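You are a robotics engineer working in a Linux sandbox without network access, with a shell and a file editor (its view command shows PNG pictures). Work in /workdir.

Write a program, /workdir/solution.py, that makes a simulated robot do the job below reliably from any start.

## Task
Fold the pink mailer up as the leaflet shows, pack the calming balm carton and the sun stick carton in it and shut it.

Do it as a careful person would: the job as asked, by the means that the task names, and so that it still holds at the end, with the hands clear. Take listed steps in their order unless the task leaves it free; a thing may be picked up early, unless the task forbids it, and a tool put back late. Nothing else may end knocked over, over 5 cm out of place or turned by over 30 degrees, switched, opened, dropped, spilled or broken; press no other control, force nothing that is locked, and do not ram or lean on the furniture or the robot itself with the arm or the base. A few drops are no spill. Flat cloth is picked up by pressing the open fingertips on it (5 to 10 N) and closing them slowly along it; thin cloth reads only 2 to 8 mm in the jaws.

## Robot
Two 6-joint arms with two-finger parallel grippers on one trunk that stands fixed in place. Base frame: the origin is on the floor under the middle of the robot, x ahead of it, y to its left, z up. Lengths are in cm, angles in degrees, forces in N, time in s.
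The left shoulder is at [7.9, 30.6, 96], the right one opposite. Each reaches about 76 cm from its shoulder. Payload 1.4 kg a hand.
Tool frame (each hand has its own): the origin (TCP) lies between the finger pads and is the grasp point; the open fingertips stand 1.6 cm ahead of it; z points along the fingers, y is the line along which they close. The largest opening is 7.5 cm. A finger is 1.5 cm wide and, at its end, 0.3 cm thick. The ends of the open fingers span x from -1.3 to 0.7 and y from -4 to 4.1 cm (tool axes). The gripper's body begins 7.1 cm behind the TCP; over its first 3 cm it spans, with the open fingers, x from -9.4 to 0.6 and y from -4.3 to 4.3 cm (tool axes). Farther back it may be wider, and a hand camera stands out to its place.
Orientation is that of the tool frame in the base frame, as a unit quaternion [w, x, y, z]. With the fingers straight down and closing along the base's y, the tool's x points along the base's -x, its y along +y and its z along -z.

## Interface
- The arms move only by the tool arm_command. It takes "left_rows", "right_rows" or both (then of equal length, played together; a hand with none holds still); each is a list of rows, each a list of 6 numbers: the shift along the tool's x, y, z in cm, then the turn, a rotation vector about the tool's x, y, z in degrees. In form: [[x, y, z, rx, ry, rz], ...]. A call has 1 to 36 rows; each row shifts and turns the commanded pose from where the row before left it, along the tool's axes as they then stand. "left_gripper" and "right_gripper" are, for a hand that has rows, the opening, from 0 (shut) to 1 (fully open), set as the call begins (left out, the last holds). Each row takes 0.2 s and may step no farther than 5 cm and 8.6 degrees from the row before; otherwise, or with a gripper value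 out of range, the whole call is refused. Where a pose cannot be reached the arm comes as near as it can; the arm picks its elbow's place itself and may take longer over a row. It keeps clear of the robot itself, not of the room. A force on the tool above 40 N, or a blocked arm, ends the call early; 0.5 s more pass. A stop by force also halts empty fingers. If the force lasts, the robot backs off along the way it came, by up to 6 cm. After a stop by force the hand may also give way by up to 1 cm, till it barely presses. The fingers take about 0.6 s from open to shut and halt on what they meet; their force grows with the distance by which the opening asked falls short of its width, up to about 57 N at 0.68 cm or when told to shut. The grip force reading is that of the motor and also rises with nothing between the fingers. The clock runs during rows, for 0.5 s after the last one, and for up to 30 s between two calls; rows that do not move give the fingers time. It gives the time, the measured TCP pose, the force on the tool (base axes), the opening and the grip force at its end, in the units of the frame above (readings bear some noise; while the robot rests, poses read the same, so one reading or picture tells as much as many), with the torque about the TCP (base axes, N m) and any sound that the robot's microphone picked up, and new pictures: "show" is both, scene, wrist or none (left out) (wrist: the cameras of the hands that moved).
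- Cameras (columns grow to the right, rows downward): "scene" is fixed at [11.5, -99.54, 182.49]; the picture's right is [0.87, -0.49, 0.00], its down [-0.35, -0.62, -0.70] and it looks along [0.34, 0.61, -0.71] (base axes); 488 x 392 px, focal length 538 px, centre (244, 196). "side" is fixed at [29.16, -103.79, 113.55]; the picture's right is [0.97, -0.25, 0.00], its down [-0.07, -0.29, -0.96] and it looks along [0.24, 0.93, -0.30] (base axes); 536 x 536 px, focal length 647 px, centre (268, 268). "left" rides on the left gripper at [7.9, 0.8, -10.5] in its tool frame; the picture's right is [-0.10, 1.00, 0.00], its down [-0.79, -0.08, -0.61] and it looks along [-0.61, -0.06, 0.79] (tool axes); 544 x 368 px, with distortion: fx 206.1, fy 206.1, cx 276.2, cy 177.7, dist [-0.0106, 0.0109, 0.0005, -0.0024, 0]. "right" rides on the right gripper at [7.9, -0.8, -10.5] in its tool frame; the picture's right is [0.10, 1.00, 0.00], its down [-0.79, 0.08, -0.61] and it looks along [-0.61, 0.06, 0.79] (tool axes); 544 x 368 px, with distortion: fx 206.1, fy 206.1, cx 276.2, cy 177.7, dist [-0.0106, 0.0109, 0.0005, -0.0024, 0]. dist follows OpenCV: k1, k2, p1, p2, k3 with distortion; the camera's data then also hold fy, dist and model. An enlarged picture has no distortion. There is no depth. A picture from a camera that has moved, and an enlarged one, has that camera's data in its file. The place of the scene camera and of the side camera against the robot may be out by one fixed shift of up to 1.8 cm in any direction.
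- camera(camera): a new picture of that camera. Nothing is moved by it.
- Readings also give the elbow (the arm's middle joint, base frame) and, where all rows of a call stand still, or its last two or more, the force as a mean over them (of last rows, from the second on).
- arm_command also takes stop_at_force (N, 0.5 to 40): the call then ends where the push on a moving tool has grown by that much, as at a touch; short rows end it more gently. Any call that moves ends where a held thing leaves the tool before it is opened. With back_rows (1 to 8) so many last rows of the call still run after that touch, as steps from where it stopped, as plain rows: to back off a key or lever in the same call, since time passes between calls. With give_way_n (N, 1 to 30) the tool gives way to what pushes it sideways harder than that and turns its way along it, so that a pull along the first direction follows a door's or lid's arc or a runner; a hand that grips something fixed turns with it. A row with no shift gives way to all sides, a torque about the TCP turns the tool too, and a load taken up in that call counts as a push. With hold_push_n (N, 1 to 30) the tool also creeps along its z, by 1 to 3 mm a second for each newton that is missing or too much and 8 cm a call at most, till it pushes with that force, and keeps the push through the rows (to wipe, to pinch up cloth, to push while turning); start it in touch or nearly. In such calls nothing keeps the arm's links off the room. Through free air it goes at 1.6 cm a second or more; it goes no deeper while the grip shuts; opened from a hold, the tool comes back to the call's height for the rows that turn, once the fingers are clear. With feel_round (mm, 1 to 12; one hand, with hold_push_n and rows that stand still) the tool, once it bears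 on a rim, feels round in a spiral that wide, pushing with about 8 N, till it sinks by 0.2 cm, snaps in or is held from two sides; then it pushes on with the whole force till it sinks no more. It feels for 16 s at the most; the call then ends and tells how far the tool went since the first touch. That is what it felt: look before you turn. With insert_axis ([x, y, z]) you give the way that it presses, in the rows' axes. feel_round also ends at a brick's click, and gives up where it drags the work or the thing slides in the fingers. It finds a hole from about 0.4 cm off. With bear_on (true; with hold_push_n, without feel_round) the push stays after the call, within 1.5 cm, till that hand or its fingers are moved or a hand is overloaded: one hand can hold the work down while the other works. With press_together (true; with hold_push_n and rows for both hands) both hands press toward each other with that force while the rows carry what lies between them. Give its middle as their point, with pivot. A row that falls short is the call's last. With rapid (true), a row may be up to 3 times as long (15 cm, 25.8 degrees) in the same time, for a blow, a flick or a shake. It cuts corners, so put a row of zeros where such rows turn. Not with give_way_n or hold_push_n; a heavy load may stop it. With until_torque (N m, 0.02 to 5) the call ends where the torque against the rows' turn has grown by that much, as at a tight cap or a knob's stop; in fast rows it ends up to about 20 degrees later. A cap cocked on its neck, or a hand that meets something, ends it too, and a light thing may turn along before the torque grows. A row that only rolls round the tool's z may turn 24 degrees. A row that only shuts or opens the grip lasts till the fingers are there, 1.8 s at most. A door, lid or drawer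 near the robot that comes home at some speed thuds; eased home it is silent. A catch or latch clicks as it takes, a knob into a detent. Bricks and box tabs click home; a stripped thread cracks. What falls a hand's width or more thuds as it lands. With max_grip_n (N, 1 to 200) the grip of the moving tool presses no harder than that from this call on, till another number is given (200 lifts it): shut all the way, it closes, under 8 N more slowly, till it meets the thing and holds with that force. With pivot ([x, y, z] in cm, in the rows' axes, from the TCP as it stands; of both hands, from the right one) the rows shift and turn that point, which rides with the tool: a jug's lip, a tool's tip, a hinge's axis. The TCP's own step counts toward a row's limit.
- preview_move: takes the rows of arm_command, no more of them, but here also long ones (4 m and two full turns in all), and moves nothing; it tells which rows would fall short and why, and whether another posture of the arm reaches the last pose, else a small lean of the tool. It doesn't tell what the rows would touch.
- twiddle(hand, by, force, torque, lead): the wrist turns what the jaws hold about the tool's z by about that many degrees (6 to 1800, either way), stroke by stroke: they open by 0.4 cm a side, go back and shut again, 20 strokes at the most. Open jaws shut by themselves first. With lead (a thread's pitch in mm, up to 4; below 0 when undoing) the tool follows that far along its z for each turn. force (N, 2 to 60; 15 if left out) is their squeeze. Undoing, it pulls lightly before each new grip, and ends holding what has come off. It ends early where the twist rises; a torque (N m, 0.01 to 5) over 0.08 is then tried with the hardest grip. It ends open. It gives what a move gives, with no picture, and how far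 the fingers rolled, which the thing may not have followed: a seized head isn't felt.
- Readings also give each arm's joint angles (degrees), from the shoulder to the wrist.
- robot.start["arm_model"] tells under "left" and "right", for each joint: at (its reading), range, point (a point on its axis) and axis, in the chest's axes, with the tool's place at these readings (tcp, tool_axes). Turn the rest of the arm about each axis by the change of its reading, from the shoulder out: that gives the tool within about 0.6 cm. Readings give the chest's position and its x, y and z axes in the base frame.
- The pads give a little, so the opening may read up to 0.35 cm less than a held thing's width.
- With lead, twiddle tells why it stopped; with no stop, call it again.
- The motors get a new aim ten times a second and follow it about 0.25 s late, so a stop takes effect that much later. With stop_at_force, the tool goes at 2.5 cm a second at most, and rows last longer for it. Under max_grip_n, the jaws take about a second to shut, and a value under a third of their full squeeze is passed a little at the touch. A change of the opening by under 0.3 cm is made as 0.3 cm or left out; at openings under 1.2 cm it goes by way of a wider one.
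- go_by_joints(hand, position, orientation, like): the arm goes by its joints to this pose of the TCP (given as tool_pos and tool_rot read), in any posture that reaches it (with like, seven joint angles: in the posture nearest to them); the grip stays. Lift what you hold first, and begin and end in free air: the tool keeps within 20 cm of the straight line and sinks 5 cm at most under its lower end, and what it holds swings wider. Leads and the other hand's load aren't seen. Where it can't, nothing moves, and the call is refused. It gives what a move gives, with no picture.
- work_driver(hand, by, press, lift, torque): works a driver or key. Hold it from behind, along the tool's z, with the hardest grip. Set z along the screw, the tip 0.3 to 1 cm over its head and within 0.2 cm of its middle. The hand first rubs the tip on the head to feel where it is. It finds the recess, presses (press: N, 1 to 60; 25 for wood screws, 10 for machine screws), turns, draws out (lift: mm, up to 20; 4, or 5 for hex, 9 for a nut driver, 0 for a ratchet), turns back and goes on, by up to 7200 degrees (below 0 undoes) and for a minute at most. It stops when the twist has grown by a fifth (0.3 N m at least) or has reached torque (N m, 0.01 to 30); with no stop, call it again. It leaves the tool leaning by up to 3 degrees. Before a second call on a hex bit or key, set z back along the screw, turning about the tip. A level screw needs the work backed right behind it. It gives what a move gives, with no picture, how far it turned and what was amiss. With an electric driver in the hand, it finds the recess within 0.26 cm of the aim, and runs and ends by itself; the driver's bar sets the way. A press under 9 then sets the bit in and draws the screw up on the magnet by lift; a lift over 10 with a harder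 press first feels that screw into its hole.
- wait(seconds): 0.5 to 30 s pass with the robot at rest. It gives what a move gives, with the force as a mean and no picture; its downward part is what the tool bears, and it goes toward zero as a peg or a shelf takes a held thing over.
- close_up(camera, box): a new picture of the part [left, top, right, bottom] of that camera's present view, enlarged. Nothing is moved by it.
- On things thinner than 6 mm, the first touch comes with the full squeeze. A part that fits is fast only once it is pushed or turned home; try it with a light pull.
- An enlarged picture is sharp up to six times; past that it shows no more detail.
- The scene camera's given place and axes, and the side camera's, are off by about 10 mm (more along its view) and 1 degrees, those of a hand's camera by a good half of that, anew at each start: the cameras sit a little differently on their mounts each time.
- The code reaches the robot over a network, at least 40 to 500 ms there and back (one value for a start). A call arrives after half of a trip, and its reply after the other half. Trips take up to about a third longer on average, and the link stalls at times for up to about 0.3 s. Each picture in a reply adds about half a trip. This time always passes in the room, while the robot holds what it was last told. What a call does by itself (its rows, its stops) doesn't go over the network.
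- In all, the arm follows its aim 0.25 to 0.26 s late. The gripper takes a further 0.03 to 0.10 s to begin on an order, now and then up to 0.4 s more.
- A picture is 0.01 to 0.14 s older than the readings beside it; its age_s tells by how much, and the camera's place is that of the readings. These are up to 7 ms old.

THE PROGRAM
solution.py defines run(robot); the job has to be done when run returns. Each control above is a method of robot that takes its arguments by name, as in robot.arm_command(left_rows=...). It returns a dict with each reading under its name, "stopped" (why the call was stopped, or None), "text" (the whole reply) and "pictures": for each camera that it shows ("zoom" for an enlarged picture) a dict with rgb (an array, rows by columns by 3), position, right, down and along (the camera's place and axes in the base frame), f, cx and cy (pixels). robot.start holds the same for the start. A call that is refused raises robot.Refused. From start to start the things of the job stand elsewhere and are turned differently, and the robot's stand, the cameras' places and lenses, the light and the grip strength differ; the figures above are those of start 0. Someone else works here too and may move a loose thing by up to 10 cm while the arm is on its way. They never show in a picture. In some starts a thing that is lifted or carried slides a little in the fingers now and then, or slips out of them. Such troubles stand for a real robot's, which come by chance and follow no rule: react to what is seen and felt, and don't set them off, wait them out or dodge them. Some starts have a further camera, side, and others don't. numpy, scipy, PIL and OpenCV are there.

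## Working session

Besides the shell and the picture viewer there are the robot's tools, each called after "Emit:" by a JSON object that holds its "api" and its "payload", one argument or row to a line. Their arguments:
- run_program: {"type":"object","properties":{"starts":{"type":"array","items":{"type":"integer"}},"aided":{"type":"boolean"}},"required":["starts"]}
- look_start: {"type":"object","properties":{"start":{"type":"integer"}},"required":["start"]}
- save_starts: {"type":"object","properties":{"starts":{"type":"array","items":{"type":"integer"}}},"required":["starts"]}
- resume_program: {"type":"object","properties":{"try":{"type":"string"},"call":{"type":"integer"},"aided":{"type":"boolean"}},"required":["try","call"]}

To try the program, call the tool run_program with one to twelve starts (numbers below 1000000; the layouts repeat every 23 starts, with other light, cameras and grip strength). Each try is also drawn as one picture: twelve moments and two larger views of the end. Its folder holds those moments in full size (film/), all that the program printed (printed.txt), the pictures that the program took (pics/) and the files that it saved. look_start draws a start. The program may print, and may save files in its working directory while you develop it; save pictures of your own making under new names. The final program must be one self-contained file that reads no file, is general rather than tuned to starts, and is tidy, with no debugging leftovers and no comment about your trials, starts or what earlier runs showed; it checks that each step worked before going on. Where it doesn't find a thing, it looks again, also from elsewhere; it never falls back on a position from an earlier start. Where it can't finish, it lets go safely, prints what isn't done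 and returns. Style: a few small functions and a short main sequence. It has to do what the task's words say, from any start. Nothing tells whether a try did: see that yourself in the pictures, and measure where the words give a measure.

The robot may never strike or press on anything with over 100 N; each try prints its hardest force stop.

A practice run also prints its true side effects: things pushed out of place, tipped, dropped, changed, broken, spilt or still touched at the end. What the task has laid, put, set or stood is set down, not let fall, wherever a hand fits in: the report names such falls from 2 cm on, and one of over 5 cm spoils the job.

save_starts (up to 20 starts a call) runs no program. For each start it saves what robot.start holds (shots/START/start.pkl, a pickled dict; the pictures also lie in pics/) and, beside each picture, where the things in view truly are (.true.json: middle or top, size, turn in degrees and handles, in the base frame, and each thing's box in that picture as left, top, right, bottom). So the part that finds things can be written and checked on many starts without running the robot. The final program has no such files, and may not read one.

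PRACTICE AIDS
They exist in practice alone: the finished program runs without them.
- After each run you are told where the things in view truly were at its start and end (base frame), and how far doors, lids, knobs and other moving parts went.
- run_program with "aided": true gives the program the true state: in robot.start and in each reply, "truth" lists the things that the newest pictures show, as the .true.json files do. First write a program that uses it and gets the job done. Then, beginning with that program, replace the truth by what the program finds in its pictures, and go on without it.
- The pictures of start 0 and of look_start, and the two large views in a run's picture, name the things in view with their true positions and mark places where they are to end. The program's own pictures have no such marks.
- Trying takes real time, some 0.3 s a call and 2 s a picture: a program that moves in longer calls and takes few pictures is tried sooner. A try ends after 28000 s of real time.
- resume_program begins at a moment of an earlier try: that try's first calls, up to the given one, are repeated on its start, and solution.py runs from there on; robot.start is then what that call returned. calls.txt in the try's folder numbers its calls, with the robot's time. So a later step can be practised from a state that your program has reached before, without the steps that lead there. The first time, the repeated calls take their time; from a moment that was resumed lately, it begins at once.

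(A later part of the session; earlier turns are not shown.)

```bash
cd /workdir && cat dev/steps.py
```

```text
# ---------------------------------------------------------------- finding things
STATIONS = ((27, 31), (40, 36), (15, 34))               # places to look from, in the room


def go_home(hands, station=STATIONS[0]):
    hands[0].cell.move({hand: [hand.above(3), hand.pose(*station, 19, frame=ROOM)] for hand in hands}, grip=OPEN)


def calibrate(cell):
    errors = []
    for station in STATIONS[::-1]:
        go_home(cell.hands, station)
        errors.append([hand.mount_error() for hand in cell.hands])
    for hand, error in zip(cell.hands, np.median(errors, 0)):
        hand.mount = error
    print(A(errors).reshape(3, 6))  #D


def find_mailer(cell):
    anywhere = Mailer([45, 0, TABLE], np.eye(3), cell.mailer.angles if cell.mailer else ())
    for station in STATIONS:
        go_home(cell.hands, station)
        (seen, found), hand = max(((search(hand.view(), anywhere, 22, np.arange(0, 360, 8)), hand)
                                   for hand in cell.hands), key=lambda pair: pair[0][1])
        if found > .6:
            hand.adopt(seen)
            return hand.other.look()
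    raise Trouble('the mailer is not to be seen')


def spot_carton(hand, name):
    """Roughly where a carton lies."""
    cell = hand.cell
    for station in STATIONS:
        go_home(cell.hands, station)
        for look in (hand.view, hand.other.view, lambda: View(cell.robot.camera(camera='scene')['pictures']['scene'])):
            carton, miss = find_carton(look(), name)
            if miss < 2 and 15 < carton.origin[0] < 85 and abs(carton.origin[1]) < 65:
                return carton
    raise Trouble(f'the {name} carton is not to be seen')


# ---------------------------------------------------------------- handling the cartons
GRASP = .7                                              # height of the fingertips when they hold a carton


def best_grasp(hand, carton, pitches, leans):
    """Frame, lean and pitch of the least slanted grasp across the carton that the arm reaches well."""
    def cost(grasp):
        frame, lean, pitch = grasp
        slack = min(hand.slack(*hand.pose(0, 0, z, lean, pitch, frame=frame)) for z in (GRASP, 7))
        return abs(pitch - pitches[0]) / 40 + abs(lean) / 8 + 3 * max(2 - slack, 0)
    frames = [Mailer(carton.origin, carton.axes @ Rz(a)) for a in (0, 180)]
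    return min(itertools.product(frames, leans, pitches), key=cost)


def pick_up(hand, name, pitches, leans=(0,)):
    """Takes a carton by its long sides, looking again till it has lain still; gives the pitch of the hand."""
    carton = spot_carton(hand, name)
    for height in (11, 6, 6, 6, 6):
        frame, lean, pitch = best_grasp(hand, carton, pitches, leans)
        hand.move(hand.pose(0, -height * sin(pitch), height, lean, pitch, frame=frame))
        view = hand.view()
        last, (carton, miss) = carton, find_carton(view, name)
        saw_carton(hand, name, view, carton, miss, lean, pitch)  #D
        if miss > 2:
            raise Trouble(f'the {name} carton is not where it was')
        turned = abs(wrap(heading(carton.axes) - heading(last.axes), 180))
        if height < 7 and miss < .4 and norm(carton.origin - last.origin) < 1.5 and turned < 8:
            break
    frame = Mailer(carton.origin, frame.axes @ Rz(wrap(heading(carton.axes) - heading(frame.axes), 180)))
    at = [hand.pose(0, -.4 * sin(pitch), z, lean, pitch, frame=frame) for z in (3.5, GRASP)]
    hand.move(*at, step=1.5, stop_at_force=14)
    hand.move(at[1], grip=0, max_grip_n=8)
    hand.move(at[0], step=1.5)
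    check_held(hand, name)
    return pitch


def check_held(hand, name):
    if abs(hand.width() - CARTONS[name][0]) > .6:
        raise Trouble(f'the {name} carton is not in the hand')


def park(hand, name):
    """Lays a carton aside, lengthwise to the robot, so that the blank has room."""
    pitch = pick_up(hand, name, (0, 10, 20, 30, 40, -10, -20, -30), (0, 8, -8, 16, -16))

    def at(ahead, z):
        return hand.pose(47, ahead, z, 0, pitch, frame=ROOM)
    ahead = max((44, 46, 42, 39, 36), key=lambda ahead: min(3, *(hand.slack(*at(ahead, z)) for z in (0, 8))))
    hand.move(at(ahead, 3), step=2)
    hand.move(at(ahead, GRASP + .1), step=1)
    check_held(hand, name)
    hand.move(hand.aim, hand.aim, grip=OPEN, max_grip_n=200)
    hand.move(hand.above(3))
    go_home([hand])


# ---------------------------------------------------------------- placing the blank
def stroke(cell, shift, turn):
    """Shifts and turns the flat blank with a fingertip of each hand on it."""
    middle = cell.mailer.origin + cell.mailer.axes @ [0, 3, 0]
    more = 1.08 + 3 / np.hypot(norm(shift), 10.5 * np.radians(turn))     # the soft arms lag by 3 cm

    def at(hand, pitch, t, z, press=0):
        frame = Mailer(middle + t * more * shift, Rz(-90 + (t - .5) * more * turn))
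        return hand.pose(10.5, 0, z, 22, pitch, push=(0, 0, -press), frame=frame)
    pitches = {hand: max((0, 8, -8, 16, -16, 24, 32, 40), key=lambda pitch: min(
        2, *(hand.slack(*at(hand, pitch, t, z)) for t in (0, 1) for z in (0, 8)))) for hand in cell.hands}

    def go(*places, **options):
        cell.move({hand: [at(hand, pitch, *place) for place in places] for hand, pitch in pitches.items()}, **options)
    go((0, 8), grip=0)
    for hand in cell.hands:
        hand.look()
    if norm(cell.mailer.origin + cell.mailer.axes @ [0, 3, 0] - middle) > 2.5:
        return
    go((0, 1), (0, .4, 7), *[(t, .4, 7) for t in (.25, .5, .75, 1)], (1, .8), (1, 8), step=1.5, turn=4)
    cell.mailer = Mailer(middle + shift + Rz(turn) @ (cell.mailer.origin - middle), Rz(turn) @ cell.mailer.axes)
    cell.right.look()


def lay_sideways(cell):
    """Brings the blank before the robot with the lid to one side, clear of the leaflet while it turns."""
    for strokes in range(9):
        mailer = cell.mailer
        middle, turn = mailer.origin + mailer.axes @ [0, 3, 0], wrap(-heading(mailer.axes), 180)
        shift = A([40, 0, TABLE]) - Rz(turn) @ mailer.axes @ [0, 2, 0] - middle
        if max(norm(shift) / 1.5, abs(turn) / 3) < 1 + strokes / 12:
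            return
        stroke(cell, shift * 11 / max(norm(shift), 11), np.clip(turn, -33, 33) * (middle[0] < 48))
    raise Trouble('the blank does not come along')


# ---------------------------------------------------------------- front and back wall
# The blank lies sideways here, so each hand has one of the two walls on its own side.
def front_and_lid_hands(cell):
    return cell.hands if cell.mailer.axes[1, 1] < 0 else cell.hands[::-1]


def pin(hand, x, y, lean, force):
    """Presses the blank onto the table with shut fingers."""
    z = .3 + .3 * sin(lean)
    hand.move(hand.pose(x, y, z + 7, lean), grip=0)
    hand.look()
    hand.move(hand.pose(x, y, z + 2, lean), hand.pose(x, y, z + .2, lean), step=1.5)
    hand.press(lambda push: hand.pose(x, y, z, lean, push=push), force)


def peel(hand, name, crease, edge, y):
    """Raises a flat flap a little: the pad of one open finger presses on its edge and draws it up."""
    finger = (.05, -3.75, 1.85)

    def at(x, z, push=(0, 0, 0)):
        return hand.pose(x, y, z, 9, point=finger, push=push)
    for push in (12, 12, 13, 13, 14):
        hand.move(at(edge + 1, 7), at(edge + .8, 3), grip=OPEN)
        hand.look()
        hand.move(at(edge + .8, .5), at(edge + .8, -.1, (0, 0, -3)), at(edge, -.1, (-2, 0, -3)),
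                  at(edge, -.1, (-push - 1, 0, -2)), step=.6)
        lead, reached = 1.5, 0
        for a in range(0, 51, 10):
            z = (edge - crease) * sin(a)
            hand.move(at(crease + (edge - crease) * cos(a), z + lead, (-push * cos(a), 0, -push * sin(a))), step=1)
            x, _, height = hand.where(finger)
            if VERB[0] > 2: peek(hand, 'peel%d' % a, finger, 'lead %.1f' % lead)  #D
            if np.hypot(x - crease, height) < edge - crease - 1.6:
                break
            lead, reached = np.clip(lead + .7 * (z - height), 0, 5), np.degrees(np.arctan2(height, x - crease))
        hand.move(at(edge, z + 1.5), step=2)
        hand.cell.bend({name: max(.45 * reached, hand.cell.mailer.angles[name])})
        print('   peeled', push, round(reached))  #D
        if reached > 33:
            return
    raise Trouble(f'the {name} flap does not come up')


def see_flap(hand, name, edge):
    """The angle of a flap, seen slantwise from outside."""
    hand.move(hand.pose(edge + 6, -1, 10, 30), grip=0)
    return hand.gauge({name: (0, 105)})[name]


def slide_under(hand, edge, y):
    hand.move(hand.pose(edge + 2, y, 1.5, 55))
    hand.move(hand.pose(edge + 1, y, .5, 55), hand.pose(edge - 1.2, y, .6, 55, push=(-1.5, 0, 0)), step=1.2)


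def behind(angle, radius, gap):
    """The place just behind a flap that stands at this angle, from its crease."""
    return A([radius * cos(angle) + gap * sin(angle), 0, HALF + radius * sin(angle) - gap * cos(angle)])


def overbend(hand, angles, radius, limit):
    """Lays a wall over, far past upright, for it springs back by half."""
    def place(angle):
        push = np.interp(angle, (20, 90, 135, 150), (1, 3.5, 5, 12))
        return ([5.65, -2.5, 0] + behind(angle, radius, .3), (np.interp(angle, (90, 150), (55, 38)), 8, 0),
                TIP, (-push * sin(angle), 0, push * cos(angle)), 0)
    passed = hand.trace([place(angle) for angle in angles], limit, tries=3)
    back = [place(angle) for angle in range(angles[max(passed - 1, 0)], 55, -10)]
    hand.move(*[hand.pose(*at, *facing) for at, facing, *_ in back], hand.pose(17, -2.5, 5, 55, 8), step=1.2)


def crease_front(cell):
    hand, helper = front_and_lid_hands(cell)
    pin(helper, 2.5, -2.5, 38, 28)
    if cell.mailer.angles['front'] < 13:
        peel(hand, 'front', 5.65, 11.85, -2.7)
    if see_flap(hand, 'front', 11.85) < 12:
        raise Trouble('the front wall does not come up')
    slide_under(hand, 11.85, -2.5)
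    overbend(hand, (20, 40, 60, 80, 100, 118, 133), 4.7, 14)
    cell.bend({'front': 72})
    angle = see_flap(hand, 'front', 11.85)
    cell.move({helper: [helper.above(1), helper.pose(8, -2, 12, 30)], hand: [hand.aim, hand.pose(17, -1, 13, 45)]})
    if angle < 55:
        raise Trouble('the front wall does not stay up')


def raise_tuck(cell):
    """Bends the tuck flap up, so that a finger gets under it and the lid."""
    helper, hand = front_and_lid_hands(cell)
    cell.move({hand: [hand.pose(31, -1, 10, 9)], helper: [helper.pose(-8, -1, 13, 42)]})
    pin(helper, -16.3, -1, 42, 28)
    peel(hand, 'tuck', 22.91, 28.55, -1)
    helper.move(helper.above(1), helper.pose(-14, -1, 12, 42), helper.pose(1, 1.5, 13, 22))
    if see_flap(hand, 'tuck', 28.55) < 12:
        raise Trouble('the tuck flap does not come up')


def crease_back(cell):
    helper, hand = front_and_lid_hands(cell)
    pin(helper, 1.8, 1.5, 22, 22)
    slide_under(hand, 28.55, -1)
    hand.move(*[hand.pose(x, -2.5, z, 55, 8) for x, z in ((26, 4), (22, 8), (17, 9.5))],
              *[hand.pose(x, -2.5, z, 55, 8, push=(-2, 0, 1.5)) for x, z in ((12.5, 8), (9, 5))], step=1.5)
    overbend(hand, (68, 84, 100, 112, 123, 133, 143, 150, 156, 160), 5.2, 31)
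    cell.move({helper: [helper.above(1), helper.pose(2.5, 1, 10, 22), helper.pose(16, -7, 16, 15)],
               hand: [hand.aim, hand.pose(24, -4, 6, 50), hand.pose(30, -8, 16, 15)]}, step=2)
    cell.bend({'back': 85, 'lid': -25, 'left back ear': -30, 'right back ear': -30})
    angles = helper.gauge({'back': (0, 105), 'lid': (-50, 20), 'tuck': (-10, 50),
                           'left back ear': (-60, 10), 'right back ear': (-60, 10)})
    allnow(cell)  #D
    if angles['back'] < 75:
        raise Trouble('the back wall does not stay up')


# ---------------------------------------------------------------- holding the box by its front wall
BENCH = A([41., 0, TABLE])                              # where the box stands, its front to the robot
TCP = (0, 0, 0)


def on_front_wall(hand, mailer, x, lean, up=0, out=0, press=0):
    return hand.pose(x, -5.65 - out, 4.3 + up, lean, 0, 90, TCP, (0, 0, -press), mailer)


def bring_to_bench(hand, x, lean):
    """Grips the front wall and sets the box on its place, facing the robot."""
    cell = hand.cell
    start = cell.mailer
    out = min(3 / np.tan(np.radians(start.angles['front'])), 2.5)
    hand.move(*[on_front_wall(hand, start, x, lean, up, out) for up in (8, 5, 0)], step=1.5, grip=OPEN)
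    hand.move(*[on_front_wall(hand, start, x, lean)] * 3, grip=0)
    if not .1 < hand.width() < .6:
        raise Trouble('the front wall is not in the hand')
    turn = wrap(-90 - heading(start.axes))
    way = [Mailer(start.origin + t * (BENCH - start.origin), Rz(t * turn) @ start.axes, start.angles)
           for t in np.linspace(0, 1, 7)]
    cell.mailer = way[-1]
    hand.move(*[on_front_wall(hand, mailer, x, lean, 1.2) for mailer in way],
              on_front_wall(hand, cell.mailer, x, lean), step=1.5, turn=4)


def let_go(hand):
    hand.move(hand.above(0), grip=5)
    hand.move(hand.above(6), step=2)
    go_home([hand])


def face_robot(cell):
    hand = front_and_lid_hands(cell)[1]
    go_home([hand.other], STATIONS[1])
    hand.move(hand.pose(22, -8, 26, 10, 20), hand.pose(0, -9, 25, 0, 25),
              on_front_wall(hand, cell.mailer, 0, 30, 9, 1))
    hand.look('front')
    bring_to_bench(hand, 0, 30)
    let_go(hand)
    hand.look('front', 'back', 'lid')


def hold(hand):
    """Holds the box down by its front wall, from the hand's own side."""
    hand.move(hand.pose(14, -6, 14, 36, 5, 75), grip=OPEN)
    hand.look('front', 'lid')
    bring_to_bench(hand, 3, 47)
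    hand.move(on_front_wall(hand, hand.cell.mailer, 3, 47, press=8), step=1)
    hand.cell.bend({'front': 90})
    peek(hand, 'held', TCP)  #D


# ---------------------------------------------------------------- ears and side walls
def outside(name, x, y, angles):
    """The place just outside a panel at this point of the flat blank, and the way into the panel."""
    turn, shift = (part[NAMES.index(name)] for part in Mailer([0, 0, 0], np.eye(3), angles).frames())
    return turn @ [x, y, -.6] + shift, turn[:, 2]


def see_side(hand):
    hand.move(hand.pose(19, -2, 12, 30, 5), grip=0)
    return hand.gauge({'back': (45, 100), 'lid': (-50, 20),
                       hand.name + ' back ear': (-60, 110), hand.name + ' front ear': (-30, 110)})


def fold_ear(hand, wall):
    """Swings an ear in and on, nearly against its wall, for it springs back by half."""
    end, angles = 1 if wall == 'back' else -1, hand.cell.mailer.angles

    def at(angle, radius=3.6, push=2., up=0):
        place, into = outside(f'right {wall} ear', 8.48 + radius, 7.65 * end, {**angles, f'right {wall} ear': angle})
        facing = (50, np.interp(angle, (0, 60), (0, 10)), -30) if wall == 'front' else [
            np.interp(angle, (0, 60, 110, 160), k) for k in ((50, 45, 45, 36), (0, 45, 45, 40), (0, -50, -50, -58))]
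        return hand.pose(*place[:2], max(place[2], 1.6) + up, *facing, push=push * into)
    start = min(angles[f'{hand.name} {wall} ear'] - 25, 0)
    hand.move(at(start + 10, 8, 0, 4), at(start, 6.3 if end > 0 else 4.8, 0), step=2)
    hand.move(*[at(angle) for angle in np.arange(start + 25, 91, 15)], step=1.5)
    peek(hand, 'e90')  #D
    hand.move(*[at(angle) for angle in range(105, 166, 12)], step=1.5)
    peek(hand, 'e160')  #D
    hand.move(*[at(angle, push=0) for angle in range(150, 59, -15)], at(60, 7, 0, 7), step=2)
    hand.cell.bend({f'{hand.name} {wall} ear': 85})


def nudge_back(hand):
    """Pushes the back wall upright again."""
    def at(angle, x=6.8, push=0):
        place, into = outside('back', x, 10.25, {'back': angle})
        return hand.pose(*place, 52, -3, push=push * into)
    start = hand.cell.mailer.angles['back'] - 20
    hand.move(hand.pose(17, 6, 8, 55), at(start, 13), at(start), step=2)
    hand.move(*[at(angle, push=3) for angle in np.linspace(start + 15, 100, 4)], step=.7)
    peek(hand, 'nudged')  #D
    hand.move(at(70), step=.4)
    hand.move(at(65, 14), hand.pose(20, 2, 10, 50, 10), step=2)


def fold_ears(hand):
    hold(hand.other)
    for _ in range(6):
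        angles = see_side(hand)
        if angles[hand.name + ' back ear'] < 65:
            fold_ear(hand, 'back')
        elif angles[hand.name + ' front ear'] < 65:
            fold_ear(hand, 'front')
        elif angles['back'] < 74:
            nudge_back(hand)
        else:
            return
    raise Trouble('the ears do not stay in')


def raise_side(hand):
    holder = hand.other
    hand.move(hand.pose(25, -3.8, 8, 55, 28), hand.pose(24, -3.8, 2, 55, 28), grip=0)
    down = holder.aim
    holder.move(holder.above(3.5), step=1)
    peek(hand, 'lifted')  #D
    hand.move(hand.pose(23.5, -3.8, .9, 55, 28), hand.pose(19.5, -3.8, .9, 55, 28, push=(-1, 0, 0)), step=1.5)
    holder.move(down, step=1)
    peek(hand, 'under')  #D
    hand.trace([([8.83, -1, 0] + behind(a, r, .45), (55, 28, 0), TIP, (-2 * sin(a), 0, 2 * cos(a)), 0)
                for a, r in ((20, 10.5), (45, 9), (70, 8), (90, 7.4))], 16)
    hand.cell.bend({hand.name + ' outer': 80})
    hand.look(hand.name + ' outer')


def roll_side(hand):
    def cup(angle, lean, grip):
        at = A([8.83 - .69 * sin(angle / 2) - 4.7 * sin(angle) + .2 * cos(angle), -1,
                6.45 + .69 * cos(angle / 2) + 4.7 * cos(angle) + .2 * sin(angle)])
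        return at, (lean, 28, 0), (.05, grip / 2, 1.85), (-2.5 * cos(angle), 0, -2.5 * sin(angle)), grip
    hand.trace([cup(*k) for k in ((28, 55, 7.4), (44, 52, 7.4), (60, 45, 7.4), (75, 38, 7.4), (90, 28, 7.4),
                                  (105, 20, 6.8), (120, 14, 6), (135, 10, 5), (150, 6, 3.8))], 16)


def latch_side(hand):
    """Presses on the doubled wall with the gripper's crossbar and pinches it, till its tabs click."""
    def at(push=(0, 0, 0), y=3, z=1.1, pitch=48):
        return hand.pose(8.48, y, z, 0, pitch, point=(0, 0, 1.85), push=push)
    clicks = hand.cell.clicks
    hand.move(at(y=-1, z=3.2, pitch=28), at(z=3.2), grip=3, step=1)
    for force in (22, 25, 28, 31):
        hand.move(at(z=3.2), step=1)
        hand.move(at(z=3.7), at(z=4.2), at(z=4.2), at(z=4.2), grip=0, max_grip_n=25)
        peek(hand, 'pinched', (0, 0, 1.85), hand.width())  #D
        hand.move(at(z=3.2), grip=0, max_grip_n=7)
        hand.press(at, force)
        peek(hand, 'pressed', (0, 0, 1.85), hand.width())  #D
        hand.move(hand.aim, hand.aim, grip=1.6, max_grip_n=200)
        peek(hand, 'eased', (0, 0, 1.85), hand.width())  #D
        if hand.cell.clicks > clicks:
            break
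    hand.move(hand.aim, at(z=2.6), grip=3, step=1)
    hand.move(at(y=0, z=5, pitch=40), at(y=-4, z=10, pitch=30), hand.pose(19, -2, 12, 30, 5))
    side = {hand.name + part: 90 for part in (' outer', ' top', ' inner', ' front ear', ' back ear')}
    hand.cell.bend({**side, 'back': 88})
    if hand.gauge({hand.name + ' outer': (30, 90)})[hand.name + ' outer'] < 80:
        raise Trouble('the side wall is not locked')
    hand.cell.bend({**side, 'back': 90})
    let_go(hand.other)


# ---------------------------------------------------------------- packing
def pack(hand, name):
    """Sets a carton down in the hand's own half of the box."""
    cell = hand.cell
    pitch = pick_up(hand, name, (25, 20, 30, 15))
    place = A([5 - CARTONS[name][0] / 2, 0, 0])

    def at(z, offset=0):
        return hand.pose(*(place - offset + [0, -.4 * sin(pitch), z]), 0, pitch)
    hand.move(at(3, A([-19, 2, 0])), at(9.5, A([-15, 2, 0])), at(9.5), step=2)
    check_held(hand, name)
    view = hand.view()
    carton, miss = find_carton(view, name, TABLE + hand.where()[2] - GRASP)
    saw_carton(hand, name, view, carton, miss, 0, pitch)  #D
    offset = (carton.origin - cell.mailer.origin) @ cell.mailer.axes * [hand.side, 1, 1] - hand.where()
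    print('   in hand', offset, miss, hand.width())  #D
    hand.look('lid', view=view)
    offset = A([0, .6 * (offset[1] - .4 * sin(pitch)), 0]) * (miss < .5)
    hand.move(at(9.5, offset), at(GRASP + .4, offset), step=1, stop_at_force=14)
    peek(hand, 'set')  #D
    check_held(hand, name)
    hand.move(hand.aim, hand.aim, grip=hand.width() + 1.1, max_grip_n=200)
    hand.move(at(11, offset), step=2)
    view = hand.view()
    carton, miss = find_carton(view, name, TABLE + 2 * HALF)
    saw_carton(hand, name, view, carton, miss, 0, pitch)  #D
    go_home([hand])


# ---------------------------------------------------------------- wings, tuck flap and lid
def see_lid(hand):
    """The angles of the lid and the tuck flap, seen from the side."""
    hand.move(hand.pose(20, -1, 17, 40, 10), grip=0)
    angles = hand.gauge({'lid': (-50, 50), 'tuck': (0, 100)})
    return angles['lid'], angles['tuck']


def see_wings(hand):
    """The angles of the wings, seen from the front."""
    hand.move(hand.pose(16, -8, 22, 0, 25), hand.pose(0, -5, 20, 0, 28), grip=0)
    angles = hand.gauge({'lid': (-50, 30), 'left wing': (-9, 120), 'right wing': (-9, 120)})
    go_home([hand])
    return angles


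def crease_tuck(hand):
    """Pinches the tuck flap by its corner and bends it over, leaving it spring enough to hold the lid."""
    def at(lid, tuck, away=0):
        place, into = outside('tuck', 5.7 + .75 * away, 26 + .65 * away, {'back': 90, 'lid': lid, 'tuck': tuck})
        return hand.pose(*(place + .6 * into), 49, np.clip(lid + tuck, 0, 84), -90, TCP)
    hold(hand.other)
    lid, tuck = see_lid(hand)
    hand.move(hand.pose(20, 4, 24, 49, 0, -60), *[at(lid, tuck, away) for away in (7, 3, 0)], grip=OPEN)
    hand.move(hand.aim, grip=0, max_grip_n=20)
    if not .1 < hand.width() < .7:
        raise Trouble('the tuck flap is not in the hand')
    hand.move(*[at(-29, angle) for angle in (*np.linspace(tuck, 113, 8), 113, 100, 85, 70)],
              at(-15, 60), at(0, 55), at(18, 52), at(18, 52), at(0, 55), turn=5)
    hand.move(hand.aim, hand.aim, grip=OPEN, max_grip_n=200)
    hand.move(at(0, 55, 7), hand.pose(20, 0, 22, 49, 10, -60))
    if see_lid(hand)[1] < 40:
        raise Trouble('the tuck flap does not stay bent')
    go_home([hand])
    let_go(hand.other)


def start_wing(hand):
    """Pinches a wing and turns it about its crease, which leaves the lid where it is."""
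    lid, wing = see_lid(hand)[0], hand.cell.mailer.angles[hand.name + ' wing']

    def at(angle, away=0, lid=0):
        mailer = hand.cell.mailer
        crease = mailer.origin + mailer.axes @ [7.72 * hand.side, 5.65 - 7 * sin(lid), 0]
        return hand.pose(3.5 + away, 0, 13.3 + away / 2, 58, 0, 90, TCP,
                         frame=Mailer(crease, mailer.axes @ Rz(-angle * hand.side)))
    hand.move(at(wing, 8, lid), at(wing, 4, lid), at(wing, 0, lid), at(wing), grip=OPEN)
    hand.move(hand.aim, grip=0, max_grip_n=20)
    peek(hand, 'pinched', TCP, hand.width())  #D
    if not .1 < hand.width() < .7:
        raise Trouble('the wing is not in the hand')
    hand.move(*[at(angle) for angle in (*np.linspace(wing, 82, 6), 82, 65, 50)], turn=5)
    hand.move(hand.aim, hand.aim, grip=4, max_grip_n=200)
    hand.move(at(50, 4), at(45, 8))
    hand.cell.bend({hand.name + ' wing': 38})


def fold_wing(hand):
    """Swings a wing in with one open finger and pinches it flat on the lid, for it springs back by half."""
    def place(x, y, z, push=(0, 0, 0), grip=OPEN):
        y -= 6 * sin(hand.cell.mailer.angles['lid'])
        return A([x, y, z]), (58, 0, -90), (.05, -grip / 2, 1.85), push, grip

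    def pose(*at):
        at, facing, point, *_ = place(*at)
        return hand.pose(*at, *facing, point)
    see_lid(hand)
    hand.move(hand.pose(20, 4, 17, 55, 5, -60), pose(17, 5, 13.5), pose(13.5, 4.8, 12), grip=OPEN)
    hand.look('lid', hand.name + ' wing')
    gauged(hand, ('lid', hand.name + ' wing'))  #D
    hand.trace([place(11.4, 3.2, 11.9, (-.5, -1, 0)), place(10.4, 1.7, 11.9, (-1.5, -2, 0)),
                place(9.2, 1.2, 12.1, (-2.5, -1, 0)), place(7.8, 1.3, 12.5, (-2.5, 0, 0)),
                place(6.4, 2.1, 12.8, (-2.5, 1, 0)), place(5.3, 3, 12.8, (-2, 2, 0), 5),
                place(4.6, 4, 12.8, (-1, 1, 0), 3)], 16)
    hand.move(*[hand.aim] * 8, grip=0, max_grip_n=25)
    peek(hand, 'flat', TIP, hand.width())  #D
    hand.move(hand.aim, hand.aim, grip=OPEN, max_grip_n=200)
    hand.move(pose(9, 1.9, 12.8), pose(14, 2, 13), pose(18, 2, 15), hand.pose(20, 0, 17, 50, 10, -45), step=1.5)
    hand.cell.bend({hand.name + ' wing': 95, 'lid': 0})


def fold_wings(cell):
    for _ in range(5):
        angles = see_wings(cell.right)
        hand = min(cell.hands, key=lambda hand: angles[hand.name + ' wing'])
        if angles[hand.name + ' wing'] > 84:
            return
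        hold(hand.other)
        if angles[hand.name + ' wing'] < 28:
            start_wing(hand)
        fold_wing(hand)
        go_home([hand])
        let_go(hand.other)
    raise Trouble('the wings do not stay in')


# ---------------------------------------------------------------- the job
TRIES = (2, 1, 0)
TRIES = (0,)  #D


def attempt(cell, step, *arguments):
    """Does a step; if it goes wrong, draws back, looks again and does it anew."""
    if checkpoint(cell, step): return  #D
    for tries_left in TRIES:
        try:
            return step(*arguments)
        except Trouble as trouble:
            print('TROUBLE', trouble)  #D
            if not tries_left:
                raise
        go_home(cell.hands)
        if cell.mailer:
            find_mailer(cell)


def finish(cell):
    pass


def run(robot):
    cell = Cell(robot)
    attempt(cell, calibrate, cell)
    attempt(cell, find_mailer, cell)
    attempt(cell, park, cell.left, 'calming balm')
    attempt(cell, park, cell.right, 'sun stick')
    attempt(cell, lay_sideways, cell)
    attempt(cell, crease_front, cell)
    attempt(cell, raise_tuck, cell)
    attempt(cell, crease_back, cell)
    attempt(cell, face_robot, cell)
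    for hand in (cell.right, cell.left):
        attempt(cell, fold_ears, hand)
        attempt(cell, raise_side, hand)
        attempt(cell, roll_side, hand)
        attempt(cell, latch_side, hand)
    attempt(cell, pack, cell.left, 'calming balm')
    attempt(cell, pack, cell.right, 'sun stick')
    attempt(cell, crease_tuck, cell.right)
    attempt(cell, fold_wings, cell)
    attempt(cell, finish, cell)
```

```bash
cd /workdir && cat dev/vis.py && cat dev/dbg.py && cat dev/b.py
```

```text
# ---------------------------------------------------------------- the blank
# Mailer frame: origin on the table under the base's middle, x to its right, y toward the lid.
HALF = 0.15                                             # half the board's thickness


def both_halves(half):
    return half + [(-x, y) for x, y in half[::-1]]


def blank_panels():
    """name: (parent, a point on the crease, direction away from it, outline as it lies flat)"""
    panels = {
        'base': (None, (0, 0), (0, 1), both_halves([(8.83, -5.65), (8.83, 5.65)])),
        'front': ('base', (0, -5.65), (0, -1), both_halves(
            [(8.48, -5.65), (8.48, -11.85), (1.05, -11.85), (.85, -11.25), (.35, -10.85)])),
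        'back': ('base', (0, 5.65), (0, 1), both_halves([(8.48, 5.65), (8.48, 11.95)])),
        'lid': ('back', (0, 11.95), (0, 1), both_halves([(7.72, 11.95), (7.72, 22.91)])),
        'tuck': ('lid', (0, 22.91), (0, 1), both_halves(
            [(7.2, 22.91), (7.2, 26.25), (6.9, 27.4), (6.05, 28.25), (4.9, 28.55)]))}
    ear = [(8.48, 6), (13.35, 6), (13.7, 6.35), (13.7, 10.2), (11.15, 11.6), (8.48, 11.75)]
    tab = [(21.85, 1.8), (22.15, 1.95), (22.15, 4.05), (21.85, 4.2), (21.85, 5.13), (15.82, 5.42)]
    for side, s in (('right ', 1), ('left ', -1)):
        for name, parent, x, outline in (
                ('wing', 'lid', 7.72, [(7.72, 12.25), (9.2, 12.65), (10.2, 13.3), (11.3, 14.4),
                                       (13.05, 16.9), (13.05, 20.4), (7.72, 22.25)]),
                ('back ear', 'back', 8.48, ear),
                ('front ear', 'front', 8.48, [(x, -y) for x, y in ear]),
                ('outer', 'base', 8.83, [(8.83, -5.83), (15.13, -5.83), (15.13, 5.83), (8.83, 5.83)]),
                ('top', side + 'outer', 15.13, [(15.13, -5.42), (15.82, -5.42), (15.82, 5.42), (15.13, 5.42)]),
                ('inner', side + 'top', 15.82, tab + [(x, -y) for x, y in tab[::-1]])):
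            panels[side + name] = (parent, (s * x, 0), (s, 0), [(s * u, v) for u, v in outline])
    return panels


PANELS = blank_panels()
NAMES = list(PANELS)
SLOTS = [[(s * 7.92, e * 1.8), (s * 8.4, e * 1.8), (s * 8.4, e * 4.17), (s * 7.92, e * 4.17)]
         for s in (1, -1) for e in (1, -1)]


def panel_at(xy, chart=[]):
    """Index of the panel at these points of the flat blank, -1 beside it."""
    if not chart:
        chart.append(np.full((1200, 1200), -1, np.int16))
        for i, outline in [*enumerate(p[3] for p in PANELS.values()), *((-1, s) for s in SLOTS)]:
            cv2.fillPoly(chart[0], [np.int32(np.round((A(outline) + 30) * 20))], i)
    cell = np.clip(np.round((xy + 30) * 20), 0, 1199).astype(int)
    return chart[0][cell[..., 1], cell[..., 0]]


def rim_points():
    """Points along all outlines: place, outward direction, panel, panel beyond it (or -1)."""
    found = []
    for i, outline in [*enumerate(p[3] for p in PANELS.values()), *((0, s) for s in SLOTS)]:
        for a, b in zip(A(outline), np.roll(outline, -1, 0)):
            length = norm(b - a)
            out = A([b[1] - a[1], a[0] - b[0]]) / length
            for t in (np.arange(round(length / .5)) + .5) / max(round(length / .5), 1):
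                p = a + t * (b - a)
                out = out if panel_at(p - .1 * out) == i else -out
                found.append([*p, *out, i, panel_at(p + .1 * out)])
    found = A(found)
    return found[:, :2], found[:, 2:4], found[:, 4].astype(int), found[:, 5].astype(int)


def face_points():
    """Points spread over all panels, a little off the rim, and their panels."""
    grid = np.mgrid[-21:21.1:1.4, -11.2:28:1.4].reshape(2, -1).T
    inside = np.min([panel_at(grid + d) for d in ((0, 0), (.4, .4), (.4, -.4), (-.4, .4), (-.4, -.4))], 0) >= 0
    return grid[inside], panel_at(grid[inside])


RIM, RIM_OUT, RIM_OF, RIM_NEXT = rim_points()
FACE, FACE_OF = face_points()


def carries(a, b):
    return b is not None and (a == b or carries(a, PANELS[b][0]))


CARRIES = {a: A([carries(a, b) for b in NAMES]) for a in NAMES}


class Mailer:
    """Pose of the base and angle of each crease."""

    def __init__(self, origin, axes, angles=()):
        self.origin, self.axes = A(origin, float), A(axes)
        self.angles = {**dict.fromkeys(NAMES, 0.), **dict(angles)}

    def bent(self, angles=()):
        return Mailer(self.origin, self.axes, {**self.angles, **dict(angles)})

    def frames(self):
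        """Per panel: the rotation and shift that take its flat mid-plane into the room."""
        turn, shift = [self.axes], [self.origin + HALF * self.axes[:, 2]]
        for name in NAMES[1:]:
            parent, at, (u, v), _ = PANELS[name]
            k, at, c, s = NAMES.index(parent), A([*at, 0]), cos(self.angles[name]), sin(self.angles[name])
            bend = A([[v * v + c * u * u, 0, -s * u], [0, u * u + c * v * v, -s * v], [s * u, s * v, c]])
            turn.append(turn[k] @ bend)
            shift.append(shift[k] + turn[k] @ (at - bend @ at))
        return A(turn), A(shift)

    def faces(self):
        turn, shift = self.frames()
        return np.einsum('nij,nj->ni', turn[FACE_OF][:, :, :2], FACE) + shift[FACE_OF]


# ---------------------------------------------------------------- pictures
class View:
    """A picture without distortion, with its camera and its colour classes."""

    def __init__(self, picture):
        rgb, self.f, self.c = picture['rgb'], picture['f'], A([picture['cx'], picture['cy']])
        self.eye = A(picture['position'], float)
        self.axes = A([picture['right'], picture['down'], picture['along']])
        if picture.get('dist') is not None:
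            lens = A([[self.f, 0, self.c[0]], [0, picture['fy'], self.c[1]], [0, 0, 1]])
            ideal = A([[self.f, 0, self.c[0]], [0, self.f, self.c[1]], [0, 0, 1]])
            rgb = cv2.undistort(rgb, lens, A(picture['dist']), None, ideal)
        self.rgb = cv2.GaussianBlur(rgb.astype(np.float32), (0, 0), .7)
        r, g, b = np.log(self.rgb + 8).transpose(2, 0, 1)
        self.red, self.blue, self.bright = r - g, b - g, self.rgb.max(2)
        self.known = cv2.dilate(np.uint8(self.bright > 55), np.ones((5, 5)))
        self.known = cv2.erode(self.known, np.ones((9, 9)), borderValue=0).astype(np.float32)
        ramp = lambda v, a, b: np.clip((v - a) / (b - a), 0, 1)
        self.pink = ramp(self.red, .12, .22) * ramp(self.blue, -.3, -.08) * ramp(self.bright, 45, 70)
        self.vote = np.float32(self.bright > 55) * (2 * self.pink - 1)
        self.colour = np.dstack([.6 * r, 1.5 * self.red, 1.5 * self.blue])

    def project(self, points):
        q = (points - self.eye) @ self.axes.T
        return self.c + self.f * q[..., :2] / np.maximum(q[..., 2:], .5)

    def on_level(self, px, z):
        ray = np.append((px - self.c) / self.f, 1) @ self.axes
        return self.eye + ray * (z - self.eye[2]) / min(ray[2], -1e-3)

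    def sample(self, layer, px):
        px = px.astype(np.float32)
        return cv2.remap(layer, px[..., 0], px[..., 1], cv2.INTER_LINEAR)


def visible_rim(view, mailer):
    """The mailer's edges that the camera can see: points, pixels, outward pixel directions, panels,
    and whether they stand out against the room."""
    turn, shift = mailer.frames()
    eye = np.einsum('kij,ki->kj', turn, view.eye - shift)
    face = np.sign(eye[:, 2])
    pts = np.einsum('nij,nj->ni', turn[RIM_OF][:, :, :2], RIM) + shift[RIM_OF]
    out = np.einsum('nij,nj->ni', turn[RIM_OF][:, :, :2], RIM_OUT)
    up = turn[RIM_OF][:, :, 2] * face[RIM_OF, None]
    along, ray, cut = np.cross(up, out), pts - view.eye, RIM_NEXT < 0
    across = np.cross(ray, along)
    across *= np.sign((across * out).sum(1, keepdims=True)) / norm(across, axis=1, keepdims=True)
    pts = pts + HALF * np.where(cut[:, None], up, across)
    keep = cut | ((face[RIM_OF] != face[RIM_NEXT]) & (face[RIM_OF] < 0))
    keep &= (np.abs((up * ray).sum(1)) > .12 * norm(ray, axis=1)) & (ray @ view.axes[2] > 2)
    pts, along, across, of, nxt = pts[keep], along[keep], across[keep], RIM_OF[keep], RIM_NEXT[keep]
    local = np.einsum('kij,nki->nkj', turn, pts[:, None] - shift)
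    t = (eye[:, 2] - HALF * face) / (eye[:, 2] - local[..., 2] + 1e-9)
    hit = panel_at(eye[:, :2] + np.clip(t, 0, 4)[..., None] * (local[..., :2] - eye[:, :2]))
    own = (of[:, None] == np.arange(len(NAMES))) | (nxt[:, None] == np.arange(len(NAMES)))
    in_line = (t > 0) & (hit == np.arange(len(NAMES))) & ~own
    px = view.project(pts)
    normal = (view.project(pts + .1 * along) - px) @ A([[0, 1], [-1, 0]])
    normal *= np.sign((normal * (view.project(pts + .1 * across) - px)).sum(1, keepdims=True))
    normal /= norm(normal, axis=1, keepdims=True) + 1e-9
    keep = ~(in_line & (t < .99)).any(1) & (view.sample(view.known, px[None])[0] > .9)
    return pts[keep], px[keep], normal[keep], of[keep], ~in_line.any(1)[keep]


def edge_strength(view, px, normal, reach):
    """How much each offset along the normals looks like the end of a pink face."""
    line = px[:, None] + np.arange(-reach - 2, reach + 3)[:, None] * normal[:, None]
    colour, pink, known = (view.sample(v, line) for v in (view.colour, view.pink, view.known))
    step = norm(colour[:, 3:-1] - colour[:, 1:-3], axis=2) + .5 * (pink[:, 1:-3] - pink[:, 3:-1])
    return np.clip(step, 0, None) * pink[:, :-4] * known[:, 2:-2]


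def fit(view, guess, free=(), reaches=(14, 9, 6, 4, 2, 2), doubt=(1.5, 4.)):
    """Draws the model onto the picture's edges; gives it and the share of its rim that was found."""
    m, moved = guess.bent(), np.zeros(6 + len(free))
    prior = 1 / A([doubt[0]] * 3 + [np.radians(doubt[1])] * 3 + [np.radians(12)] * len(free)) ** 2
    for reach in np.repeat(reaches, 2):
        pts, px, normal, of, clear = visible_rim(view, m)
        if len(pts) < 20:
            return guess, 0.
        offsets = np.arange(-reach - 1, reach + 2)
        strength = edge_strength(view, px, normal, reach + 1)
        best = 1 + (strength * np.exp(-.5 * (offsets / reach) ** 2))[:, 1:-1].argmax(1)
        lo, top, hi = (strength[np.arange(len(pts)), best + k] for k in (-1, 0, 1))
        miss = offsets[best] + np.clip(.5 * (hi - lo) / np.maximum(2 * top - lo - hi, 1e-3), -.5, .5)
        q = (pts - view.eye) @ view.axes.T
        grad = np.c_[normal, -(normal * q[:, :2]).sum(1) / q[:, 2]] * (view.f / q[:, 2:]) @ view.axes
        columns = [grad, np.cross(pts - m.origin, grad)]
        turn, shift = m.frames()
        for name in free:
            k, (_, at, (u, v), _) = NAMES.index(name), PANELS[name]
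            lever = np.cross(pts - shift[k] - turn[k] @ [*at, 0], grad)
            columns.append((lever @ (turn[k] @ [v, -u, 0]) * CARRIES[name][of])[:, None])
        J, step = np.hstack(columns), np.zeros(len(moved))
        for _ in range(4):
            w = np.clip(top / .5, 0, 1) ** 2 / (1 + ((miss - J @ step) / (.3 + reach / 4)) ** 2) ** 2 / 4
            step = np.linalg.solve(J.T * w @ J + np.diag(prior), J.T * w @ miss - prior * moved)
        moved += step
        m = Mailer(m.origin + step[:3], rv(np.degrees(step[3:6])) @ m.axes, m.angles)
        for name, d in zip(free, np.degrees(step[6:])):
            m.angles[name] += d
    return m, np.average((top > .15) & (np.abs(miss) < 1.3), weights=clear + .1)


def search(view, mailer, spread, turns):
    """The mailer shifted and turned on the table to where it covers the most pink."""
    shifts = np.mgrid[-spread:spread + 1:2, -spread:spread + 1:2, :1].reshape(3, -1).T
    shape = mailer.faces() - mailer.origin
    votes = A([view.sample(view.vote, view.project(mailer.origin + shifts[:, None] + shape @ Rz(a).T)).sum(1)
               for a in turns])
    fits = [fit(view, Mailer(mailer.origin + shifts[votes[i].argmax()], Rz(turns[i]) @ mailer.axes, mailer.angles),
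                reaches=(20, 14, 9, 6, 4, 2, 2)) for i in np.argsort(-votes.max(1))[:4]]
    return max(fits, key=lambda found: found[1])


def measure(view, mailer, name, angles):
    """Which of these angles of a crease agrees best with the picture."""
    def agreement(angle):
        m = mailer.bent({name: angle})
        _, px, normal, *_ = visible_rim(view, m)
        edges = np.minimum(edge_strength(view, px, normal, 1).max(1), .5) - .15 if len(px) else 0
        return np.sum(edges) + np.minimum(view.sample(view.vote, view.project(m.faces())[None]), 0).sum()
    return max(angles, key=agreement)


CARTONS = {'calming balm': A([4.2, 9., 1.9]), 'sun stick': A([3.6, 7.5, 1.9])}


def carton_pixels(view, name):
    """The clearest patch of this carton's colour: teal for the balm, orange for the sun stick."""
    mask = clear = view.red < -.35
    if name == 'sun stick':
        wood = (view.blue < -.3) & (view.red > .1) & (view.bright > 60)
        red, blue = (np.median(v[wood]) if wood.any() else 0 for v in (view.red, view.blue))
        mask, clear = (view.red > red + .2) & (view.blue < -.25), view.blue < blue - .15
    mask = cv2.morphologyEx(np.uint8(mask & (view.bright > 40)), cv2.MORPH_OPEN, np.ones((2, 2)), anchor=(0, 0))
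    count, patches = cv2.connectedComponents(cv2.dilate(mask, np.ones((5, 5))))
    sizes = np.bincount(patches[(mask > 0) & clear], minlength=count)
    return np.argwhere((patches == sizes.argmax()) & (mask > 0))[:, ::-1] if sizes.max() > 25 else None


def find_carton(view, name, floor=TABLE):
    """A carton's pose on a level floor, and by how much its outline misses the picture's."""
    pixels = carton_pixels(view, name)
    if pixels is None:
        return None, np.inf
    corners = (np.mgrid[:2, :2, :2].reshape(3, -1).T - [.5, .5, 0]) * CARTONS[name]
    ways = A([cos(np.arange(0, 360, 15)), sin(np.arange(0, 360, 15))])
    middle, extent = view.on_level(pixels.mean(0), floor + 1.3), (pixels @ ways).max(0)

    def miss(v):
        outline = (view.project([*v[:2], floor] + corners @ Rz(v[2]).T) @ ways).max(0)
        return (outline - extent) * norm(middle - view.eye) / view.f
    best = min((least_squares(miss, [*middle[:2], a], loss='soft_l1', f_scale=.2) for a in (0, 60, 120)),
               key=lambda result: result.cost)
    return Mailer([*best.x[:2], floor], Rz(best.x[2])), norm(best.fun) / 5


def fingertips(view, expected):
    """Pixels of the tips of the open fingers, which stand dark against the table."""
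    found = []
    for u, v in expected:
        cols, rows = np.meshgrid(np.arange(u - 40, u + 40, .25), np.arange(v - 40, v + 50, .25))
        patch = view.sample(view.bright, np.dstack([cols, rows]))
        dark, light = np.percentile(patch, [5, 70])
        _, blobs = cv2.connectedComponents(np.uint8(patch < .6 * dark + .4 * light))
        finger = blobs == np.bincount(blobs[-1], minlength=2)[1:].argmax() + 1
        if not finger.any() or finger[0].any():
            return None
        top = np.flatnonzero(finger.any(1))[0]
        found.append([cols[top:top + 16][finger[top:top + 16]].mean(), rows[top, 0]])
    return A(found)


def eye_from_tips(view, tips, pixels):
    """Where the camera must be to see these points at these pixels."""
    rays = np.c_[(pixels - view.c) / view.f, np.ones(len(tips))] @ view.axes
    across = [np.eye(3) - np.outer(r, r) / (r @ r) for r in rays]
    return np.linalg.solve(sum(across), sum(a @ t for a, t in zip(across, tips)))

import pickle,sys,traceback
np.set_printoptions(precision=1, suppress=True, linewidth=200)
LOG=[]; SEEN={}; SNAPS={}; COUNT={}; VERB=[0]; RESUME=None; STOP=None; BASE=0
SH={'front wall':'F','back wall':'B','lid':'L','tuck flap':'T'}
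ORDER='F B L T lG rG lFE rFE lBE rBE lO lW lI rO rW rI'.split()
LONG={'F':'front','B':'back','L':'lid','T':'tuck'}
for s,n in(('l','left '),('r','right ')): LONG.update({s+k:n+v for k,v in dict(G='wing',FE='front ear',BE='back ear',O='outer',W='top',I='inner').items()})
SHORT={v:k for k,v in LONG.items()}
def short(n):
    n=n[12:]
    if n in SH: return SH[n]
    s,r=n.split(' ',1); return s[0]+{'front ear':'FE','back ear':'BE','outer wall':'O','wall top':'W','inner wall':'I','lid wing':'G'}[r]
def thing(r,n):
    t=[t for t in r.get('truth') or [] if t['name']==n]; return t[0] if t else None
def now(r): return {short(t['name']):t['now'] for t in r.get('truth') or [] if 'now' in t}
def state(r):
    d=now(r); m=thing(r,'pink mailer'); o=''
    if m:
        k=(*m['centre'][:2],m['yaw'],m.get('tilt') or 0)
        if np.abs(A(k)-SEEN.get('m',0)).max()>.45: o='M%.1f,%.1f y%.0f t%.0f '%k; SEEN['m']=k
    o+=' '.join('%s=%.0f'%(k,d[k]) for k in ORDER if k in d and abs(d[k]-SEEN.get(k,0))>1.5)
    SEEN.update({k:v for k,v in d.items() if abs(v-SEEN.get(k,0))>1.5}); return '# '+o if o else ''
class Spy:
    def __init__(s,r): s.r=r; s.start=r.start; s.Refused=r.Refused; s.n=BASE; s.pic=r.start; s.angles={LONG[k]:v for k,v in now(r.start).items()}
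    def __getattr__(s,k):
        def f(**a):
            r=getattr(s.r,k)(**a); s.n+=1; t=r.get('text','')
            if r.get('pictures'): s.pic=r; s.angles.update({LONG[k]:v for k,v in now(r).items()})
            bad=[l[:5]+l[l.find('('):] for l in t.split('\n') if 'out of reach' in l]
            if r.get('stopped') or bad: print('  !!',s.n,where_from(),(r.get('stopped') or '')[:100],bad)
            for l in t.split('\n'):
                if 'sound' in l or 'hear' in l or 'click' in l: print('  ~',s.n,l[:120])
            return r
        return f
def where_from():
    return [f.name for f in traceback.extract_stack() if f.name not in('f','where_from','move','look','looked','gauge','gauged','trace','traced','peek','view')][-1]
def log(h,tag,view,m): LOG.append((h.cell.robot.n,tag,h.name,{**h.cell.robot.pic,'text':''},view.eye,view.axes,m.origin,m.axes,dict(m.angles),dict(h.cell.robot.angles)))
def looked(h,view,seen,q):
    r=h.cell.robot; tag=where_from(); log(h,tag,view,seen); st=state(r.pic); t=thing(r.pic,'pink mailer')
    dev=(norm(seen.origin-h.cell.mailer.origin),np.degrees(np.arccos(min(seen.axes[2,2],1))))
    wrong=' '.join('%s~%.0f'%(SHORT[k],seen.angles[k]) for k in r.angles if abs(r.angles[k]-seen.angles[k])>9)
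    if st or q<.65 or VERB[0] or dev[1]>2.5: print(r.n,tag,h.name[0],'q%.2f d%.1f,%.0f'%(q,*dev),wrong,st)
def gauged(h,names): print('   gauge',*['%s %.0f(%.0f)'%(SHORT[n],h.cell.mailer.angles[n],h.cell.robot.angles.get(n,999)) for n in names])
def traced(h,i,way,lead):
    if VERB[0]>1 or (VERB[0] and i==len(way)-1): peek(h,'t%d'%i,way[i][2],'want %s lead %s'%(A(way[i][0]),lead))
def peek(h,tag='',point=TIP,more='',scene=False):
    c=h.cell; v=h.view(); g=c.mailer.bent(c.robot.angles); m,q=fit(v,g,doubt=(1.,2.)); p,R=h.true(); log(h,tag,v,m)
    k=c.mailer.axes.T@c.frame().axes; at=(p+R@(A(point)*[1,h.side,1])-m.origin)@m.axes@k*[h.side,1,1]
    print(c.robot.n,tag,h.name[0],at,more,'F',(h.force()@c.frame().axes*[h.side,1,1]).round().astype(int),state(c.robot.pic))
    if scene: c.robot.camera(camera=scene if isinstance(scene,str) else 'scene')
def allnow(c,tag=''):
    d={}
    for cam in ('scene','left','right'): d.update(now(c.robot.camera(camera=cam)))
    print(c.robot.n,tag,'t=%.0f'%c.reading['time'],' '.join('%s=%.0f'%(k,d[k]) for k in ORDER if k in d and abs(d[k])>1.5),state(c.robot.pic)[:22])
def dump(): pickle.dump(LOG,open('log.pkl','wb')); pickle.dump(SNAPS,open('snap.pkl','wb'))
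class Halt(BaseException): pass
def checkpoint(c,step):
    """True: skip this step (it lies before the resume point)."""
    global RESUME
    COUNT[step.__name__]=k=COUNT.get(step.__name__,0)+1; key='%s.%d'%(step.__name__,k)
    if RESUME:
        if key!=RESUME['key']: return True
        s=RESUME; RESUME=None; c.reading=s['reading']; c.mailer=s['mailer'] and Mailer(*s['mailer']); c.robot.angles=s['angles']; SEEN.update(s['seen'])
        for h in c.hands: h.__dict__.update(s[h.name])
    m=c.mailer; SNAPS[key]=dict(key=key,n=c.robot.n,reading={k:v for k,v in c.reading.items() if k.startswith(('left_','right_','time'))},mailer=m and (m.origin,m.axes,dict(m.angles)),angles=dict(c.robot.angles),seen=dict(SEEN),
        **{h.name:{k:(list(v) if isinstance(v,list) else v) for k,v in h.__dict__.items() if k!='cell'} for h in c.hands})
    print('==',key,c.robot.n,'t%.0f'%c.reading['time'])
    if key==STOP: raise Halt
def debugged(main):
    def run(robot):
        try: main(Spy(robot))
        except Halt: pass
        except Exception: print(*[(f.name,f.lineno) for f in traceback.extract_tb(sys.exc_info()[2])][2:],repr(sys.exc_info()[1])[:200])
        finally: dump()
    return run
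def saw_carton(h,name,view,c,miss,lean,pitch):
    t=thing(h.cell.robot.pic,name+' carton'); log(h,'carton',view,h.cell.mailer)
    if not(t and c): return print(h.cell.robot.n,name,'miss',miss)
    e=(c.origin[:2]-t['centre'][:2],wrap(heading(c.axes)-t['yaw'],180))
    if miss>.3 or abs(e[1])>4 or norm(e[0])>1 or VERB[0]: print(h.cell.robot.n,name[:3],'miss %.2f err'%miss,e[0],'%.0f'%e[1],(lean,pitch))
# python3 dev/b.py [final] [stop=key] [from=RUN/key] [verb=n] [extra=file]
import sys,glob,pickle,re
o=dict((a+'=').split('=')[:2] for a in sys.argv[1:]); rd=lambda f:open('/workdir/dev/%s.py'%f).read()
if 'final' in o:
    s=''.join(map(rd,('doc','head','vis','arm','steps'))); s=''.join(l for l in s.splitlines(True) if not l.rstrip().endswith('#D'))
else:
    s=''.join(map(rd,('head','vis','arm','dbg','steps')))+(rd(o['extra']) if 'extra' in o else '')+'\nrun=debugged(run); STOP=%r; VERB[0]=%s\n'%(o.get('stop'),o.get('verb',0))
    if 'from' in o:
        run,key,*new=o['from'].split('/'); d=glob.glob('/workdir/runs/%s*'%run)[0]; snap=pickle.load(open(d+'/snap.pkl','rb'))[key]; snap['key']=(new or [key])[0]
        s+='RESUME=pickle.loads(%r); BASE=RESUME["n"]\n'%pickle.dumps(snap); print('resume',d.split('/')[-1],snap['n'])
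open('/workdir/solution.py','w').write(s); exec(s,{}); print(s.count('\n'),'lines')
```

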